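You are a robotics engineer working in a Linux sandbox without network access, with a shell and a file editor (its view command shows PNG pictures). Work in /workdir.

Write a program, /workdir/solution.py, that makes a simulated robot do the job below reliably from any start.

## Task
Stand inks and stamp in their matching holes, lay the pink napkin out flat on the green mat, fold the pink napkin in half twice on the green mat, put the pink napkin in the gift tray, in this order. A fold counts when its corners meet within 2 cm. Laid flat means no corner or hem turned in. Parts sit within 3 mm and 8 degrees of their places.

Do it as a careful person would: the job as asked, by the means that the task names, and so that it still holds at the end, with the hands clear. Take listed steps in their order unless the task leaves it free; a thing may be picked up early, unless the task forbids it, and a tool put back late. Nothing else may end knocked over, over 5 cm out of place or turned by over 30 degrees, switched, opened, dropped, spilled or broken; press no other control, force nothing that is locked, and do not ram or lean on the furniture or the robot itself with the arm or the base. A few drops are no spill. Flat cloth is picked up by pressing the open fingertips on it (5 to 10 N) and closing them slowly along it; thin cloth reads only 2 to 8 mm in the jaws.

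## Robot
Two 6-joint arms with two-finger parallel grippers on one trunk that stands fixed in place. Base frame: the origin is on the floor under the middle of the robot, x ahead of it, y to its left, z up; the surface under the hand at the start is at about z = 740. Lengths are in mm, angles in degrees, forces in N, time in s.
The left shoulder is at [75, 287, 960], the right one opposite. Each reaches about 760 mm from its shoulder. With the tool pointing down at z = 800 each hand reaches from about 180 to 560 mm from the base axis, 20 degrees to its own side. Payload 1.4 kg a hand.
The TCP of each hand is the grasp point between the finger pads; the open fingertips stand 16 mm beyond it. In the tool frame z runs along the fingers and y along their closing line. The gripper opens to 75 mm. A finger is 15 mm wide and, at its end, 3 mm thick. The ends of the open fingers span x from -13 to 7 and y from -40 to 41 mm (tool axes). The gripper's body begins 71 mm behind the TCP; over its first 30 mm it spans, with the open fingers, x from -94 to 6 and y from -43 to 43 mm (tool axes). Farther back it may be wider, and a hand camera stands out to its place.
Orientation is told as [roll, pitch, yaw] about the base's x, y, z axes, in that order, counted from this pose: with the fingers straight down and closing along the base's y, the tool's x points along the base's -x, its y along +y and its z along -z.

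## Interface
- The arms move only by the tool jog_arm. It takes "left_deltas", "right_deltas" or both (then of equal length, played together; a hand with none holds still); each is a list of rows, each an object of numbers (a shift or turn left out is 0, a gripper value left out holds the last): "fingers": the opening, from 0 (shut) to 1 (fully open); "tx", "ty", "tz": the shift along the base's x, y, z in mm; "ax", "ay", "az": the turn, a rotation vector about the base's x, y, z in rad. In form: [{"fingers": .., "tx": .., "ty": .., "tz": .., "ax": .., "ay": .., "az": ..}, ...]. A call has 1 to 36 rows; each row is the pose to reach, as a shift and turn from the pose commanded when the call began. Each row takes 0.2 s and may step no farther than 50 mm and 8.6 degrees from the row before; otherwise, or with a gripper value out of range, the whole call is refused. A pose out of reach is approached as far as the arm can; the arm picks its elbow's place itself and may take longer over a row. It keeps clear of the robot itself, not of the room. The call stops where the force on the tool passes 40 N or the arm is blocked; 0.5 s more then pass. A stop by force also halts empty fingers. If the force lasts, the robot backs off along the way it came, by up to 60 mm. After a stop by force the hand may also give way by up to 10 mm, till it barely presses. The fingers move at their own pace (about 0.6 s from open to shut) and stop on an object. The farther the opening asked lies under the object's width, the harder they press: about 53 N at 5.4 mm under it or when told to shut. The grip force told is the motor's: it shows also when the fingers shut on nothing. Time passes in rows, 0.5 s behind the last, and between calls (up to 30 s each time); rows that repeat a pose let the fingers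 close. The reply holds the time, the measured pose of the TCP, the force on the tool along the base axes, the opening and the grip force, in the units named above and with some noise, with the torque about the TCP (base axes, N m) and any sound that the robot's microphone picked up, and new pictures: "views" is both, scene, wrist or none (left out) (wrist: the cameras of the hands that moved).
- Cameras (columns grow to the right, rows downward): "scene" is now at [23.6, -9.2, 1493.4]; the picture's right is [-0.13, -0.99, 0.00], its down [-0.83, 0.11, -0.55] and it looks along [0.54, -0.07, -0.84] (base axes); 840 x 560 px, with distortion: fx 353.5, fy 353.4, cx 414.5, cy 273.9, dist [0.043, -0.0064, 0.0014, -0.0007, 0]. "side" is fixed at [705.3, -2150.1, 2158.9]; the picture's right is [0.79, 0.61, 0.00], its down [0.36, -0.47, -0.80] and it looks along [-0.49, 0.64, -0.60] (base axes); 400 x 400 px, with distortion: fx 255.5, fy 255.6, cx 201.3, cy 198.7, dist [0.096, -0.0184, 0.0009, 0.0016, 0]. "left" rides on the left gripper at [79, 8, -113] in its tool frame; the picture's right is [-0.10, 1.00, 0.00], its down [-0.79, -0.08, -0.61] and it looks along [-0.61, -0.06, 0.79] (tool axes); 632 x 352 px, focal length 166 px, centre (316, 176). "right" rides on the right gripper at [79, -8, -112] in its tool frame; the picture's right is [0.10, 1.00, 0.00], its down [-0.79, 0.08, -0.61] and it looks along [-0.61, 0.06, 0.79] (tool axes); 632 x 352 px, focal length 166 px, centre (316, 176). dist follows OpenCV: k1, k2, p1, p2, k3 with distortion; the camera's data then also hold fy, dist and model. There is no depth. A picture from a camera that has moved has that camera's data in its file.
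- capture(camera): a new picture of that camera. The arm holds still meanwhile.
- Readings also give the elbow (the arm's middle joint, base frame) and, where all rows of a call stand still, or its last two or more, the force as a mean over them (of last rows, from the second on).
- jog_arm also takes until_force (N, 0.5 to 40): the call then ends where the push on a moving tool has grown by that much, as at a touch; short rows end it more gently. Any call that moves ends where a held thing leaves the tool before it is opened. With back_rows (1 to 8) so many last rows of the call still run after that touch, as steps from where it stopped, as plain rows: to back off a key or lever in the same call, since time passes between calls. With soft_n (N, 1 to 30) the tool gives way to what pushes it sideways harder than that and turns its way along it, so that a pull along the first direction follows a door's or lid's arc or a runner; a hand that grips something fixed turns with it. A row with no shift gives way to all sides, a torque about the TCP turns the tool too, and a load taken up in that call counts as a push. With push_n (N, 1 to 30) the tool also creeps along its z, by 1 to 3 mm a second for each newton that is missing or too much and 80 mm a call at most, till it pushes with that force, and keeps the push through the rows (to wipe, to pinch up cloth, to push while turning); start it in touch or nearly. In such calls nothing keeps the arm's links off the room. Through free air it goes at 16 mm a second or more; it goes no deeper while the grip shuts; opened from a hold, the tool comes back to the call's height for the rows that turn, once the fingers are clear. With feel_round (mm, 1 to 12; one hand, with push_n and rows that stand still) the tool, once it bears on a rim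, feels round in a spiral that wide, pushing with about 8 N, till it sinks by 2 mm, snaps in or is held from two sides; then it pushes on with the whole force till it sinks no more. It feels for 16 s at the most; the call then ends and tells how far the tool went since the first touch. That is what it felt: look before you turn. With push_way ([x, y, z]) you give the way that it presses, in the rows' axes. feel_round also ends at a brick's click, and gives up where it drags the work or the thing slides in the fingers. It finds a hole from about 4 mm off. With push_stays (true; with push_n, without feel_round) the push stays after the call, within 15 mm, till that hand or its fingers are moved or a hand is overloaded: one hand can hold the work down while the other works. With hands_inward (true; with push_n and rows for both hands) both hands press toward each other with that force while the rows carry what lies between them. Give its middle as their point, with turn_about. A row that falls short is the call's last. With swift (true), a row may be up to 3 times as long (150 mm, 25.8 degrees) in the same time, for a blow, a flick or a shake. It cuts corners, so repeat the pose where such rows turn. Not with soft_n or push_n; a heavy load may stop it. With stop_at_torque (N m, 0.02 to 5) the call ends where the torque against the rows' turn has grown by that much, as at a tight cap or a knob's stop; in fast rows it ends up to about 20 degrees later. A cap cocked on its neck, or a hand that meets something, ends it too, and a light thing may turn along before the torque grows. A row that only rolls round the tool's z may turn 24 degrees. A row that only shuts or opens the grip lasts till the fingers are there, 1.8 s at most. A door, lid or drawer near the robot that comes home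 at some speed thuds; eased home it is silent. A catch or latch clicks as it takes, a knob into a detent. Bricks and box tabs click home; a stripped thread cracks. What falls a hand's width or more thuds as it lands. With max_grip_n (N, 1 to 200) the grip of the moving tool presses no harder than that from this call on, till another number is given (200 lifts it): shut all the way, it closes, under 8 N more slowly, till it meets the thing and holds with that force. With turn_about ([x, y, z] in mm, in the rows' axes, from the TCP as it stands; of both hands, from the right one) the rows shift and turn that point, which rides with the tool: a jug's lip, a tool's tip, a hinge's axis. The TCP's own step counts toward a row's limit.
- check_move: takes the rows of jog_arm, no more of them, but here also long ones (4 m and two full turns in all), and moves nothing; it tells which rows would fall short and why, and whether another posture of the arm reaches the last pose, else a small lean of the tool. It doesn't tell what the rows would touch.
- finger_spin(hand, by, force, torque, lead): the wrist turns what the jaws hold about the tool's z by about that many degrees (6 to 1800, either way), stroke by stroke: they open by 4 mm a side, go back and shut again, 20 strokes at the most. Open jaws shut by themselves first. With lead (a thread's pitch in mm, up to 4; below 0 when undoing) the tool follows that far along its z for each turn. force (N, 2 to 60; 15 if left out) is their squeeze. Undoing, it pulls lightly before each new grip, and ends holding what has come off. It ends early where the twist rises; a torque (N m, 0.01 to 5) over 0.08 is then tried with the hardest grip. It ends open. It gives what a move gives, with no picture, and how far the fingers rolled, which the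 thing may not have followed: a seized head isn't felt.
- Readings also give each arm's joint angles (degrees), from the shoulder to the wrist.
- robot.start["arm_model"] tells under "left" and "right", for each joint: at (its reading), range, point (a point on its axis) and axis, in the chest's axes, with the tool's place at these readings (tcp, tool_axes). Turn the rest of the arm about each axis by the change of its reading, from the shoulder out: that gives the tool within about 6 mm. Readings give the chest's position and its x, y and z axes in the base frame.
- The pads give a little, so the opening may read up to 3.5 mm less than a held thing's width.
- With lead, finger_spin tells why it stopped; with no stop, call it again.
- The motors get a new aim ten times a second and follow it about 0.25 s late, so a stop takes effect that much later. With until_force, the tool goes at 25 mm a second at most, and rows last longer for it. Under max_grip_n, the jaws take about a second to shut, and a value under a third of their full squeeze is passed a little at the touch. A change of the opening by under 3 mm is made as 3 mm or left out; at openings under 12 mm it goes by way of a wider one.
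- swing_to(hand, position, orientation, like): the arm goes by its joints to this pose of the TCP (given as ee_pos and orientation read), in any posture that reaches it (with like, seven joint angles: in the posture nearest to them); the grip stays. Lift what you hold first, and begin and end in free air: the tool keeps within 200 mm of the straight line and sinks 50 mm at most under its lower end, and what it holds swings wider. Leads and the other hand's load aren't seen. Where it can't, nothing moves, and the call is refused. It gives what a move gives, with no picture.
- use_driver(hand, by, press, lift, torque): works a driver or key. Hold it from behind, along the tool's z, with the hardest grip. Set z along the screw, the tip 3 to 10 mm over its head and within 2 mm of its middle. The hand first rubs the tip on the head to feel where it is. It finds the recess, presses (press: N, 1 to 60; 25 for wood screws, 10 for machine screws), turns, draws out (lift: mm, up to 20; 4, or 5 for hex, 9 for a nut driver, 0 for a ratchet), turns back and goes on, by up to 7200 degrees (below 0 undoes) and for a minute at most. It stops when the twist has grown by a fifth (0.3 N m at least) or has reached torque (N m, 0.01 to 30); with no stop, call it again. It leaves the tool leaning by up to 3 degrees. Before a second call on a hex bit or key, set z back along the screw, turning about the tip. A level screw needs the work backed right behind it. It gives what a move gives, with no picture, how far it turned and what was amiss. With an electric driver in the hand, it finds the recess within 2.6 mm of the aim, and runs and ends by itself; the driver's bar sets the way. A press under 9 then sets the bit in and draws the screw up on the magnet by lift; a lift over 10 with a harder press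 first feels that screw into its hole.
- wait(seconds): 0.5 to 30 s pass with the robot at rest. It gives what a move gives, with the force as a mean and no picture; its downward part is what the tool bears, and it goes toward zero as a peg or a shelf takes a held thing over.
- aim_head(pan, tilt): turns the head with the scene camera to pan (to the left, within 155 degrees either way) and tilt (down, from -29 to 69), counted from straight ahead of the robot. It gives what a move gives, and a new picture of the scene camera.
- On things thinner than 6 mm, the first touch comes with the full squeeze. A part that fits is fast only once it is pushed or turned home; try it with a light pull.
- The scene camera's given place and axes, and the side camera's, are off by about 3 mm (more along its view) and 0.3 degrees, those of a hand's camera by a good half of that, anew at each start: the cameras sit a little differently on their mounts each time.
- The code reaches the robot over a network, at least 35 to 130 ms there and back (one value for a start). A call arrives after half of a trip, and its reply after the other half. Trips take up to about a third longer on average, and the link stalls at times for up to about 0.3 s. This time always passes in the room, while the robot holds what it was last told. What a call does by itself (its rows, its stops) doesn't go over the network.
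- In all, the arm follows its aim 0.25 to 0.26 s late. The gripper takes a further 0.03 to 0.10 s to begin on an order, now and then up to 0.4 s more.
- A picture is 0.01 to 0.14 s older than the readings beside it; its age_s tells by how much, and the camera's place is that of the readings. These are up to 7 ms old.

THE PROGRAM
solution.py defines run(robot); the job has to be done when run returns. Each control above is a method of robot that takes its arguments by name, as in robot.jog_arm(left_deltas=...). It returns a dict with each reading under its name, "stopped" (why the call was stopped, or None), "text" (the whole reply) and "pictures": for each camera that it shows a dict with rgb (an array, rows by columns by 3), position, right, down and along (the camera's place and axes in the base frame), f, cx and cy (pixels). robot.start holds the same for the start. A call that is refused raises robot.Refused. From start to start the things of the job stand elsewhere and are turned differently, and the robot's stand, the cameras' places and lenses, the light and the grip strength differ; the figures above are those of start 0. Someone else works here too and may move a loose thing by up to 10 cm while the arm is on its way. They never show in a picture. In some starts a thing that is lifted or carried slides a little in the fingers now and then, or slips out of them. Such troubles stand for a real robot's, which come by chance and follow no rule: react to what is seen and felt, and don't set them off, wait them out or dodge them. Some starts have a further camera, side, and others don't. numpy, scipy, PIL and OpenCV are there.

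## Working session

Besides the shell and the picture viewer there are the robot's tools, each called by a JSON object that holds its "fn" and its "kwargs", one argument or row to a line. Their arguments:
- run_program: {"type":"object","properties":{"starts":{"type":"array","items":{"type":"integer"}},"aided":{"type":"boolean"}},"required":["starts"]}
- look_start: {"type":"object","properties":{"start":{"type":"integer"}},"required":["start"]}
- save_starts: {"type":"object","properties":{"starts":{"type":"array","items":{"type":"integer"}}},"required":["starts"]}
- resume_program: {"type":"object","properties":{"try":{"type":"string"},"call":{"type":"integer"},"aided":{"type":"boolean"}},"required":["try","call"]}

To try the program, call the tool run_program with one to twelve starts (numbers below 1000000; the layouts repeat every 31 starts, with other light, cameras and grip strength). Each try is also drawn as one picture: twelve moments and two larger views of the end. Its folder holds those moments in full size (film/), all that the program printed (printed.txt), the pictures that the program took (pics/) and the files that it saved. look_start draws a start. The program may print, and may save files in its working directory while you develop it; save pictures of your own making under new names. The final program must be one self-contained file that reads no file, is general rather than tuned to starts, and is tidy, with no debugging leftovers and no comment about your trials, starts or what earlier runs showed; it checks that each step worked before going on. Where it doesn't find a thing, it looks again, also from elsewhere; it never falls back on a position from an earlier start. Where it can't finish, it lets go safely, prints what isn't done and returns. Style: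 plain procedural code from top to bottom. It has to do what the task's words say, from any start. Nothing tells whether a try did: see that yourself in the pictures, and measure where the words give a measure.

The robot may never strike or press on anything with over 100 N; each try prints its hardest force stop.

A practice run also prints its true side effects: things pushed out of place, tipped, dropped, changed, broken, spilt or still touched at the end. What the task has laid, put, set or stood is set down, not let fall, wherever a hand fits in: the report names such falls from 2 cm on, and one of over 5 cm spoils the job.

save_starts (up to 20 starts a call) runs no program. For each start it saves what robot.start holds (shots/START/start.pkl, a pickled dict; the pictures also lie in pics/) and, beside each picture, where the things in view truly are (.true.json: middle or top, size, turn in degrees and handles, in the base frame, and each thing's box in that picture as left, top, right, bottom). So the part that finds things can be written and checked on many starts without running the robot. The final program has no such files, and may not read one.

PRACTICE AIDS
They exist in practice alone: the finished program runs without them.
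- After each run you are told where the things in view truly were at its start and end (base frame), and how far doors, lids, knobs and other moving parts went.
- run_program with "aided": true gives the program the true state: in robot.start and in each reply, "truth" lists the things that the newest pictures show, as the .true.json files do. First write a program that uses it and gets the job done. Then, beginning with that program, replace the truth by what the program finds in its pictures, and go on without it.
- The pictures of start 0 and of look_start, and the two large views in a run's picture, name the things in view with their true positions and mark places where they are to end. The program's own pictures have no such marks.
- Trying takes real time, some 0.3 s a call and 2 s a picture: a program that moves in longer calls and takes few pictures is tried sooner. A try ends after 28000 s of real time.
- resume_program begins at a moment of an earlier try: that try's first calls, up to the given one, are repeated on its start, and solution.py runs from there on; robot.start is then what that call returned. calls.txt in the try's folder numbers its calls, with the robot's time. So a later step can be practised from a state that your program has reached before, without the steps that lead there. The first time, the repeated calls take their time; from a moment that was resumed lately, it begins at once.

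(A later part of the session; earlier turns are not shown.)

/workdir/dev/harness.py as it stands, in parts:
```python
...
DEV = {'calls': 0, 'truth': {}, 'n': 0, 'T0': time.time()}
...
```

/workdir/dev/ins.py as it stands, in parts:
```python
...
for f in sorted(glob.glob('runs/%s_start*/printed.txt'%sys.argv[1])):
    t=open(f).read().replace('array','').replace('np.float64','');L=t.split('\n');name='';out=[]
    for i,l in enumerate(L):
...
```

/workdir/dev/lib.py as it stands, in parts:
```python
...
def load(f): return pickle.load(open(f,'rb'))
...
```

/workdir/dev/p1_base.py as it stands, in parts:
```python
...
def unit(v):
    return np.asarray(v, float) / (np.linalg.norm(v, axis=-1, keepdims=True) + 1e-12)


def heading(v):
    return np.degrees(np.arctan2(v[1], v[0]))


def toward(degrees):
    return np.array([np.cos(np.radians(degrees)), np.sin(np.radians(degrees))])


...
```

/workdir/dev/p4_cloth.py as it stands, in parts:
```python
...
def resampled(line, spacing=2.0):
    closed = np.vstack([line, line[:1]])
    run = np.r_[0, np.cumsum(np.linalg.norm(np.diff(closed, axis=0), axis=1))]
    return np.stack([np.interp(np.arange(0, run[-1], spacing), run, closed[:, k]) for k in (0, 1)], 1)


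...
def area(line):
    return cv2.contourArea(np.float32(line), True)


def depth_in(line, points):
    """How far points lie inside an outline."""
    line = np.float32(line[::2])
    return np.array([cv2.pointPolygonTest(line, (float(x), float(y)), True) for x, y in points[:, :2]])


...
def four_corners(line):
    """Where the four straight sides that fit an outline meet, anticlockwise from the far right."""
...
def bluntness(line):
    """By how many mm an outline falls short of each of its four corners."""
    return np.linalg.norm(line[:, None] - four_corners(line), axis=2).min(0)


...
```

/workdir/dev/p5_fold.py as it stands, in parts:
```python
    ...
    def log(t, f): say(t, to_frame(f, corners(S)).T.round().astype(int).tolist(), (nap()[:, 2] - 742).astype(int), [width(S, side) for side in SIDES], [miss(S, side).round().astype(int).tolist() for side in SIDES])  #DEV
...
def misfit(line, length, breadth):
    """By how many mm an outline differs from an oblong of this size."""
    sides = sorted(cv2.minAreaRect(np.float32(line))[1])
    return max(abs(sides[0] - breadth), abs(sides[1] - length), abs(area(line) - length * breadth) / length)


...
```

```bash
cd /workdir/dev; cat > t64.py <<'E'
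import glob,pickle,sys,re
src=''.join(open(f).read() for f in sorted(glob.glob('p[0-9]_*.py')))
exec(''.join(l for l in src.splitlines(True) if '#DEV' not in l))
rows=pickle.load(open('packets.pkl','rb'))
from scipy.stats import spearmanr
def feats(r):
    line=r['line'];C=four_corners(line);c=r['C'][:,:2].mean(0)+r['off']
    k=np.linalg.norm(C-c,axis=1).argmin()
    sides=np.linalg.norm(C-np.roll(C,1,0),axis=1);rect=sorted(cv2.minAreaRect(np.float32(line))[1])
    way=heading(C[k]-C[k-2]);first,second=(line[(line@toward(way+t)).argmax()] for t in (-30,30))
    f45=[line[(line@toward(way+t)).argmax()] for t in (-38,38)]
    closed=C[k-2]
    hull=resampled(cv2.convexHull(np.float32(line))[:,0])
    near=line[np.linalg.norm(line-C[k],axis=1)<70]
    # how far the two open edges stand from the closed edges, near the open corner
    e1,e2=unit(C[k-1]-closed),unit(C[(k+1)%4]-closed)
    n1=np.array([e2[1],-e2[0]]);n1*=np.sign(n1@e1);n2=np.array([e1[1],-e1[0]]);n2*=np.sign(n2@e2)
    w=[((near-closed)@n).max() for n in (n1,n2)]
    return dict(long=rect[1],short=rect[0],smax=sides.max(),smin=sides.min(),gap=np.linalg.norm(first-second)-4,gap38=np.linalg.norm(f45[0]-f45[1]),area=area(line)**.5,blunt=bluntness(line)[k],
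      mis=misfit(line,158,156),notch=depth_in(hull,line).max(),wmax=max(w),wmin=min(w),diag=((line-closed)@toward(way)).max(),span=sides.max()-sides.min(),way=way)
for name,sel in (('mat',lambda t:not re.match('tray|home',t)),('tray',lambda t:t.startswith('tray')),('home',lambda t:t.startswith('home'))):
    R=[r for r in rows if sel(r['tag'])];F=[feats(r) for r in R];g=np.array([r['g'] for r in R]);g2=np.array([r['g2'] for r in R])
    print(name,len(R),'ok',np.mean(g<20).round(2),'ok2d',np.mean(g2<20).round(2))
    for k in F[0]:
        v=np.array([f[k] for f in F]);print('  %-6s rho %.2f'%(k,spearmanr(v,g)[0]),np.percentile(v,[5,25,50,75,95]).round(1))
    pickle.dump((R,F),open('feat_%s.pkl'%name,'wb'))
    for nm,fn in (('mis',lambda f:f['mis']),('gap',lambda f:f['gap']),('long+gap',lambda f:(f['long']-158+f['gap']/2)),('long+gap+blunt',lambda f:(f['long']-158+f['gap']/2+f['blunt']/2)),('wmax+gap',lambda f:(f['wmax']-156+f['gap']/2))):
        v=np.array([fn(f) for f in F]);o=np.argsort(v)
        print('  ',nm,'rho %.2f'%spearmanr(v,g)[0],[(round(v[o[int(len(o)*q)]],1),round(np.mean(g[o[:int(len(o)*q)]]<20),2)) for q in (.15,.25,.35,.5,.65)])
E
python3 t64.py | sed 's/np.float64//g'
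```

```text
mat 173 ok 0.24 ok2d 0.27
  long   rho 0.49 [162.4 164.8 168.3 172.5 182.4]
  short  rho 0.32 [155.7 159.3 162.1 165.  174.4]
  smax   rho 0.64 [160.7 164.3 167.6 173.6 188.8]
  smin   rho -0.28 [145.5 150.8 154.5 156.  158.8]
  gap    rho 0.48 [ 7.3 13.1 21.  28.3 53.5]
  gap38  rho 0.52 [18.  24.3 31.8 41.4 61.6]
  area   rho 0.23 [153.6 158.2 159.7 161.3 164.3]
  blunt  rho 0.63 [ 3.1  6.7 11.2 15.6 24.4]
  mis    rho 0.56 [ 4.6  7.6 10.5 14.8 24.8]
  notch  rho 0.23 [2.2 3.6 4.9 5.8 9.2]
  wmax   rho 0.50 [159.8 164.1 167.3 170.6 181. ]
  wmin   rho 0.31 [152.5 157.8 159.5 163.3 171.8]
  diag   rho -0.29 [207.2 212.6 216.9 219.6 221.6]
  span   rho 0.69 [ 5.7  9.7 14.  21.6 38.2]
  way    rho -0.20 [-70.6 -58.6 -51.4 -45.8 -41.7]
   mis rho 0.56 [((6.4), (0.4)), ((7.6), (0.42)), ((8.7), (0.42)), ((10.5), (0.38)), ((12.8), (0.35))]
   gap rho 0.48 [((9.3), (0.28)), ((13.1), (0.33)), ((15.2), (0.45)), ((21.0), (0.43)), ((24.9), (0.37))]
   long+gap rho 0.56 [((11.7), (0.32)), ((14.1), (0.49)), ((18.0), (0.45)), ((20.7), (0.44)), ((23.6), (0.37))]
   long+gap+blunt rho 0.59 [((14.6), (0.4)), ((18.2), (0.49)), ((22.1), (0.52)), ((25.8), (0.43)), ((30.0), (0.38))]
   wmax+gap rho 0.55 [((12.2), (0.4)), ((15.2), (0.51)), ((18.2), (0.5)), ((21.6), (0.43)), ((24.0), (0.37))]
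tray 41 ok 0.37 ok2d 0.44
  long   rho 0.34 [163.1 164.  167.  171.1 176.6]
  short  rho 0.03 [158.2 160.2 162.1 163.  167.5]
  smax   rho 0.50 [161.2 164.1 166.7 170.4 178.8]
  smin   rho -0.28 [146.8 153.1 154.8 155.8 157.2]
  gap    rho 0.36 [ 5.5 11.3 17.1 20.6 32.9]
  gap38  rho 0.33 [14.7 20.6 24.6 28.6 43.3]
  area   rho 0.05 [155.9 158.  160.  160.9 162.7]
  blunt  rho 0.31 [ 3.9  6.6  8.9 11.7 15.7]
  mis    rho 0.38 [ 5.9  6.7  9.  13.1 18.6]
  notch  rho 0.07 [2.2 3.2 3.9 5.  6.6]
  wmax   rho 0.46 [160.3 163.2 164.9 169.2 176.4]
  wmin   rho -0.14 [150.  157.6 159.5 162.  166.2]
  diag   rho -0.10 [216.8 219.3 220.8 223.2 225.3]
  span   rho 0.46 [ 6.5  9.7 12.4 16.  29.7]
  way    rho 0.06 [-90.6 -86.  -80.4 -62.8 -46.8]
   mis rho 0.38 [((6.2), (0.83)), ((6.7), (0.8)), ((7.1), (0.57)), ((9.0), (0.5)), ((11.9), (0.46))]
   gap rho 0.36 [((7.3), (0.33)), ((11.3), (0.4)), ((13.4), (0.36)), ((17.1), (0.4)), ((19.2), (0.5))]
   long+gap rho 0.41 [((12.6), (0.67)), ((13.8), (0.6)), ((15.4), (0.5)), ((16.3), (0.45)), ((19.8), (0.42))]
   long+gap+blunt rho 0.37 [((15.7), (0.67)), ((16.5), (0.6)), ((20.1), (0.57)), ((21.6), (0.45)), ((23.6), (0.38))]
   wmax+gap rho 0.51 [((12.7), (1.0)), ((13.9), (0.7)), ((14.2), (0.5)), ((16.8), (0.45)), ((17.4), (0.42))]
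home 45 ok 0.42 ok2d 0.53
  long   rho 0.45 [163.  165.8 167.9 170.5 176.6]
  short  rho -0.11 [156.6 160.4 162.8 164.2 167.2]
  smax   rho 0.61 [162.2 164.2 167.6 170.9 179.3]
  smin   rho -0.46 [149.  152.6 155.8 157.3 158.4]
  gap    rho 0.19 [ 3.6  7.4 13.3 19.4 28.4]
  gap38  rho 0.17 [11.  17.  22.8 28.4 42.2]
  area   rho 0.10 [155.9 158.6 159.9 160.8 164.6]
  blunt  rho 0.21 [ 4.7  5.5  8.1 11.8 15.9]
  mis    rho 0.46 [ 6.   8.3  9.9 12.9 19.7]
  notch  rho 0.08 [1.7 3.3 3.9 5.2 8.1]
  wmax   rho 0.58 [161.  164.3 166.2 169.4 175.2]
  wmin   rho -0.16 [152.4 157.9 159.4 162.4 166.4]
  diag   rho -0.15 [217.  219.5 221.7 223.8 227.5]
  span   rho 0.67 [ 4.7  8.  12.3 17.  31.9]
  way    rho 0.11 [-147.7  -96.9  -20.3   99.   172.7]
   mis rho 0.46 [((7.1), (0.83)), ((8.3), (0.64)), ((8.9), (0.47)), ((9.9), (0.5)), ((12.1), (0.55))]
   gap rho 0.19 [((5.5), (0.33)), ((7.4), (0.18)), ((10.9), (0.33)), ((13.3), (0.45)), ((19.2), (0.45))]
   long+gap rho 0.36 [((10.9), (0.67)), ((12.6), (0.55)), ((14.3), (0.67)), ((16.7), (0.45)), ((20.6), (0.45))]
   long+gap+blunt rho 0.37 [((13.3), (0.5)), ((15.6), (0.64)), ((16.8), (0.67)), ((20.5), (0.45)), ((26.8), (0.41))]
   wmax+gap rho 0.49 [((11.5), (0.83)), ((12.5), (0.64)), ((13.3), (0.6)), ((16.3), (0.41)), ((21.6), (0.45))]
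```

```bash
cd /workdir/dev; cat > t65.py <<'E'
import pickle,numpy as np,itertools,re
from scipy.stats import spearmanr
D={n:pickle.load(open('feat_%s.pkl'%n,'rb')) for n in ('mat','tray','home')}
keys=[k for k in D['mat'][1][0] if k!='way']
for n,names in (('mat',['mat']),('tray',['tray','home'])):
    R=sum((D[m][0] for m in names),[]);F=sum((D[m][1] for m in names),[])
    keep=[i for i,r in enumerate(R) if r['g']<60];R=[R[i] for i in keep];F=[F[i] for i in keep]
    g=np.array([r['g'] for r in R]);X=np.array([[f[k] for k in keys] for f in F]);grp=np.array([r['f'].split('/')[3] for r in R])
    w=np.array([1/np.sum(grp==x)**.7 for x in grp])
    res=[]
    for m in (1,2,3):
        for c in itertools.combinations(range(len(keys)),m):
            A=np.c_[np.ones(len(g)),X[:,c]];pred=np.zeros(len(g));y=np.log(g)
            for x in set(grp):
                t=grp!=x;b=np.linalg.lstsq(A[t]*w[t,None]**.5,y[t]*w[t]**.5,rcond=None)[0];pred[~t]=A[~t]@b
            b=np.linalg.lstsq(A*w[:,None]**.5,y*w**.5,rcond=None)[0]
            o=np.argsort(pred);cw=np.cumsum(w[o])/w.sum()
            res.append((m,np.sqrt(np.average((pred-y)**2,weights=w)),[keys[i] for i in c],b.round(3).tolist(),[round(float(np.average(g[o[cw<q]]<20,weights=w[o[cw<q]])),2) for q in (.15,.25,.35,.5,1.1)]))
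    print(n,len(g),len(set(grp)),'sd',np.log(g).std())
    for m in (1,2,3):
        for r in sorted([r for r in res if r[0]==m],key=lambda r:r[1])[:4]: print('  ',r)
R,F=D['mat']
for r,f in sorted(zip(R,F),key=lambda t:t[1]['span']+t[1]['blunt'])[:62]:
    print(r['f'][14:],'%.0f %.0f'%(r['g'],r['g2']),' '.join('%s %.0f'%(k,f[k]) for k in ('span','blunt','smax','long','gap','diag')),(r['C'][:,2]-742).round())
E
python3 t65.py
```

```text
mat 165 48 sd 0.37052941583508386
   (1, np.float64(0.29434409229350633), ['blunt'], [2.836, 0.035], [0.57, 0.49, 0.5, 0.49, 0.26])
   (1, np.float64(0.29647578307881794), ['smax'], [-1.956, 0.031], [0.6, 0.53, 0.48, 0.47, 0.26])
   (1, np.float64(0.3022190839117742), ['mis'], [2.778, 0.042], [0.57, 0.47, 0.43, 0.41, 0.26])
   (1, np.float64(0.306851899980332), ['long'], [-3.526, 0.04], [0.55, 0.46, 0.42, 0.38, 0.26])
   (2, np.float64(0.2737642615753407), ['smax', 'gap38'], [-0.852, 0.022, 0.01], [0.42, 0.59, 0.54, 0.46, 0.26])
   (2, np.float64(0.2758649959594762), ['blunt', 'span'], [2.735, 0.024, 0.014], [0.71, 0.52, 0.55, 0.5, 0.26])
   (2, np.float64(0.27756438887849366), ['smax', 'blunt'], [-0.05, 0.018, 0.02], [0.71, 0.6, 0.55, 0.49, 0.26])
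   (2, np.float64(0.27838985224903634), ['gap38', 'span'], [2.56, 0.013, 0.017], [0.63, 0.59, 0.47, 0.43, 0.26])
   (3, np.float64(0.2687431134782268), ['gap38', 'wmax', 'diag'], [2.028, 0.01, 0.029, -0.019], [0.56, 0.57, 0.51, 0.42, 0.26])
   (3, np.float64(0.27023778851829083), ['smin', 'gap38', 'wmax'], [1.371, -0.022, 0.012, 0.029], [0.75, 0.53, 0.49, 0.44, 0.26])
   (3, np.float64(0.27089664334224234), ['area', 'wmax', 'wmin'], [1.305, -0.087, 0.054, 0.043], [0.53, 0.55, 0.53, 0.43, 0.26])
   (3, np.float64(0.272219361347997), ['gap38', 'area', 'wmax'], [2.962, 0.013, -0.044, 0.04], [0.65, 0.53, 0.52, 0.44, 0.26])
tray 86 27 sd 0.3314021309672997
   (1, np.float64(0.2765366561420941), ['span'], [2.664, 0.027], [0.55, 0.51, 0.55, 0.55, 0.39])
   (1, np.float64(0.2774782217398116), ['smax'], [-3.241, 0.037], [0.74, 0.7, 0.55, 0.51, 0.39])
   (1, np.float64(0.2831308116134601), ['wmax'], [-4.26, 0.044], [0.68, 0.64, 0.53, 0.48, 0.39])
   (1, np.float64(0.3039740806176488), ['mis'], [2.625, 0.04], [0.7, 0.55, 0.52, 0.44, 0.39])
   (2, np.float64(0.2719595644717699), ['smax', 'area'], [0.858, 0.047, -0.036], [0.58, 0.55, 0.5, 0.51, 0.39])
   (2, np.float64(0.2720202539728574), ['smax', 'smin'], [-0.588, 0.035, -0.015], [0.74, 0.56, 0.55, 0.53, 0.39])
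   (2, np.float64(0.27202025397285745), ['smax', 'span'], [-0.588, 0.02, 0.015], [0.74, 0.56, 0.55, 0.53, 0.39])
   (2, np.float64(0.2720202539728575), ['smin', 'span'], [-0.588, 0.02, 0.035], [0.74, 0.56, 0.55, 0.53, 0.39])
   (3, np.float64(0.2705379924345852), ['long', 'smax', 'span'], [0.238, -0.025, 0.04, 0.012], [0.74, 0.58, 0.52, 0.45, 0.39])
   (3, np.float64(0.27053799243458526), ['long', 'smax', 'smin'], [0.238, -0.025, 0.053, -0.012], [0.74, 0.58, 0.52, 0.45, 0.39])
   (3, np.float64(0.27053799243458554), ['long', 'smin', 'span'], [0.238, -0.025, 0.04, 0.053], [0.74, 0.58, 0.52, 0.45, 0.39])
   (3, np.float64(0.2720202539728573), ['smax', 'smin', 'span'], [-0.588, 0.018, 0.002, 0.016], [0.74, 0.56, 0.55, 0.53, 0.39])
095_start81/p653_head_nudge.pkl 18 18 span 6 blunt 3 smax 161 long 166 gap 9 diag 219 [1. 5. 1. 1.]
096_start94/p646_head_nudged19>13.pkl 18 18 span 7 blunt 3 smax 163 long 170 gap 15 diag 219 [ 1.  5.  6. 10.]
096_start94/p667_head_nudged19>13.pkl 18 18 span 7 blunt 3 smax 162 long 169 gap 13 diag 219 [ 1.  5.  6. 10.]
095_start63/p774_head_fold2.pkl 11 9 span 6 blunt 4 smax 159 long 159 gap 5 diag 219 [2. 8. 8. 1.]
095_start81/p672_head_evened.pkl 18 18 span 7 blunt 4 smax 162 long 166 gap 9 diag 218 [1. 5. 1. 1.]
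096_start94/p635_head_fold2.pkl 16 16 span 8 blunt 3 smax 163 long 170 gap 13 diag 220 [ 1.  5.  8. 11.]
095_start62/p648_head_nudge.pkl 17 14 span 4 blunt 7 smax 161 long 164 gap 11 diag 220 [ 1. 13.  1.  1.]
090_start38/p670_head_pressed.pkl 9 9 span 4 blunt 6 smax 162 long 166 gap 9 diag 217 [2. 1. 1. 0.]
095_start64/p509_head_nudge.pkl 20 19 span 6 blunt 5 smax 161 long 164 gap 12 diag 220 [9. 6. 4. 6.]
090_start38/p650_head_pressed.pkl 9 9 span 4 blunt 7 smax 163 long 168 gap 9 diag 218 [2. 1. 1. 0.]
095_start64/p528_head_evened.pkl 20 19 span 7 blunt 4 smax 161 long 165 gap 13 diag 219 [9. 6. 4. 6.]
095_start62/p637_head_fold2.pkl 20 14 span 4 blunt 8 smax 162 long 165 gap 11 diag 220 [ 1. 18.  1.  1.]
096_start103/p520_head_nudged13>7.pkl 13 13 span 8 blunt 3 smax 165 long 165 gap 7 diag 220 [5. 3. 3. 6.]
096_start103/p512_head_fold2.pkl 13 13 span 9 blunt 3 smax 165 long 166 gap 7 diag 220 [5. 3. 3. 6.]
096_start103/p539_head_nudged13>7.pkl 13 13 span 8 blunt 4 smax 164 long 165 gap 11 diag 219 [5. 3. 3. 6.]
095_start74/p791_head_nudge.pkl 23 23 span 9 blunt 3 smax 161 long 164 gap 21 diag 217 [9. 5. 1. 9.]
095_start62/p668_head_evened.pkl 17 14 span 5 blunt 8 smax 161 long 162 gap 13 diag 220 [ 1. 13.  1.  1.]
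096_start98/p612_head_fold2.pkl 19 16 span 6 blunt 7 smax 164 long 164 gap 15 diag 220 [13. 10.  2.  1.]
095_start74/p758_head_nudge.pkl 18 17 span 11 blunt 2 smax 160 long 161 gap 13 diag 213 [1. 7. 1. 6.]
096_start98/p622_head_nudged25>15.pkl 22 21 span 3 blunt 10 smax 164 long 165 gap 23 diag 221 [8. 7. 2. 2.]
095_start66/p540_head_nudge.pkl 21 21 span 5 blunt 9 smax 163 long 167 gap 21 diag 221 [6. 3. 2. 1.]
096_start98/p642_head_nudged25>15.pkl 22 21 span 4 blunt 10 smax 164 long 164 gap 21 diag 219 [8. 7. 2. 2.]
095_start74/p780_head_nudge.pkl 23 23 span 11 blunt 3 smax 161 long 164 gap 17 diag 215 [5. 4. 1. 7.]
095_start74/p747_head_fold2.pkl 20 18 span 6 blunt 8 smax 159 long 160 gap 15 diag 212 [4. 9. 1. 9.]
096_start103/p501_head_fold2.pkl 14 13 span 8 blunt 6 smax 166 long 166 gap 13 diag 220 [7. 4. 3. 7.]
095_start74/p769_head_nudge.pkl 21 21 span 13 blunt 1 smax 160 long 161 gap 15 diag 215 [2. 5. 1. 6.]
092_start47/p537_head_fold2.pkl 22 21 span 10 blunt 5 smax 165 long 164 gap 7 diag 217 [3. 6. 2. 3.]
090_start38/p637_head_fold2.pkl 8 8 span 8 blunt 7 smax 165 long 167 gap 9 diag 218 [2. 1. 1. 1.]
096_start111/p794_head_nudged28>23.pkl 25 24 span 9 blunt 6 smax 166 long 168 gap 23 diag 217 [ 8.  1. 15.  1.]
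082_start5/p674_head_fold2.pkl 27 27 span 8 blunt 8 smax 163 long 163 gap 7 diag 218 [12.  3.  1. 10.]
095_start74/p822_head_evened.pkl 25 25 span 15 blunt 1 smax 160 long 162 gap 5 diag 214 [1. 7. 1. 4.]
095_start74/p802_head_nudge.pkl 25 25 span 16 blunt 1 smax 161 long 162 gap 9 diag 215 [1. 7. 1. 4.]
095_start66/p557_head_nudge.pkl 19 19 span 10 blunt 6 smax 167 long 167 gap 19 diag 221 [8. 7. 5. 1.]
096_start94/p624_head_fold2.pkl 21 19 span 9 blunt 8 smax 167 long 171 gap 19 diag 222 [ 2.  7. 11. 15.]
092_start47/p517_head_fold2.pkl 22 21 span 12 blunt 5 smax 166 long 165 gap 5 diag 217 [3. 6. 2. 3.]
095_start66/p598_head_evened.pkl 17 17 span 13 blunt 4 smax 166 long 166 gap 7 diag 220 [ 7.  6. 10.  1.]
090_start31/p616_head_pressed.pkl 20 20 span 6 blunt 11 smax 165 long 168 gap 27 diag 218 [1. 2. 1. 1.]
096_start111/p783_head_fold2.pkl 24 23 span 7 blunt 10 smax 165 long 168 gap 23 diag 215 [ 5.  1. 12.  1.]
082_start5/p668_head_fold2.pkl 27 27 span 9 blunt 8 smax 163 long 163 gap 7 diag 217 [12.  3.  1. 10.]
092_start50/p826_head_fold2.pkl 30 23 span 8 blunt 9 smax 164 long 164 gap 7 diag 219 [ 2. 21.  2.  2.]
095_start66/p579_head_nudge.pkl 17 17 span 13 blunt 4 smax 167 long 167 gap 15 diag 222 [ 7.  6. 10.  1.]
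095_start81/p645_head_nudge.pkl 22 22 span 10 blunt 8 smax 166 long 167 gap 20 diag 217 [1. 6. 1. 1.]
090_start31/p598_head_pressed.pkl 20 20 span 7 blunt 11 smax 166 long 169 gap 23 diag 219 [1. 2. 1. 1.]
095_start66/p568_head_nudge.pkl 19 19 span 13 blunt 5 smax 167 long 167 gap 21 diag 221 [6. 5. 7. 1.]
092_start50/p807_head_fold2.pkl 30 23 span 9 blunt 10 smax 165 long 164 gap 11 diag 219 [ 2. 21.  2.  2.]
082_start17/p646_head_fold2.pkl 23 23 span 13 blunt 6 smax 162 long 163 gap 11 diag 215 [1. 3. 4. 1.]
082_start15/p557_head_fold2.pkl 20 19 span 11 blunt 8 smax 167 long 171 gap 14 diag 223 [1. 9. 6. 1.]
096_start99/p561_head_fold2.pkl 20 18 span 11 blunt 8 smax 167 long 168 gap 16 diag 220 [ 4.  5. 13.  1.]
090_start4/p522_head_pressed.pkl 18 17 span 9 blunt 11 smax 163 long 163 gap 19 diag 218 [1. 2. 3. 1.]
082_start15/p581_head_fold2.pkl 20 19 span 11 blunt 8 smax 167 long 171 gap 14 diag 223 [1. 9. 6. 1.]
082_start17/p640_head_fold2.pkl 23 23 span 13 blunt 6 smax 162 long 162 gap 11 diag 214 [1. 3. 4. 1.]
082_start0/p635_head_fold2.pkl 18 10 span 13 blunt 6 smax 160 long 162 gap 11 diag 209 [ 5. 20.  2.  5.]
078_start2/p450_head_fold2.pkl 24 24 span 6 blunt 14 smax 162 long 163 gap 25 diag 215 [2. 1. 1. 1.]
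082_start0/p611_head_fold2.pkl 18 10 span 14 blunt 6 smax 161 long 163 gap 11 diag 210 [ 5. 20.  2.  5.]
095_start81/p634_head_fold2.pkl 22 22 span 11 blunt 8 smax 167 long 167 gap 9 diag 217 [1. 7. 1. 1.]
090_start4/p502_head_pressed.pkl 18 17 span 9 blunt 11 smax 164 long 163 gap 17 diag 219 [1. 2. 3. 1.]
070_start9/p1056_head_fold2.pkl 18 17 span 14 blunt 6 smax 161 long 163 gap 13 diag 206 [20.  8. 12. 10.]
090_start31/p584_head_fold2.pkl 20 20 span 8 blunt 12 smax 167 long 168 gap 25 diag 219 [1. 2. 1. 1.]
090_start4/p488_head_fold2.pkl 17 17 span 10 blunt 10 smax 164 long 163 gap 17 diag 218 [1. 2. 3. 1.]
096_start99/p594_head_nudged17>15.pkl 22 20 span 10 blunt 11 smax 167 long 169 gap 21 diag 220 [ 3.  3. 12.  1.]
096_start99/p572_head_nudged17>15.pkl 22 20 span 10 blunt 11 smax 168 long 170 gap 19 diag 220 [ 3.  3. 12.  1.]
070_start9/p1074_head_fold2.pkl 18 17 span 15 blunt 6 smax 161 long 163 gap 13 diag 206 [20.  8. 12. 10.]
```

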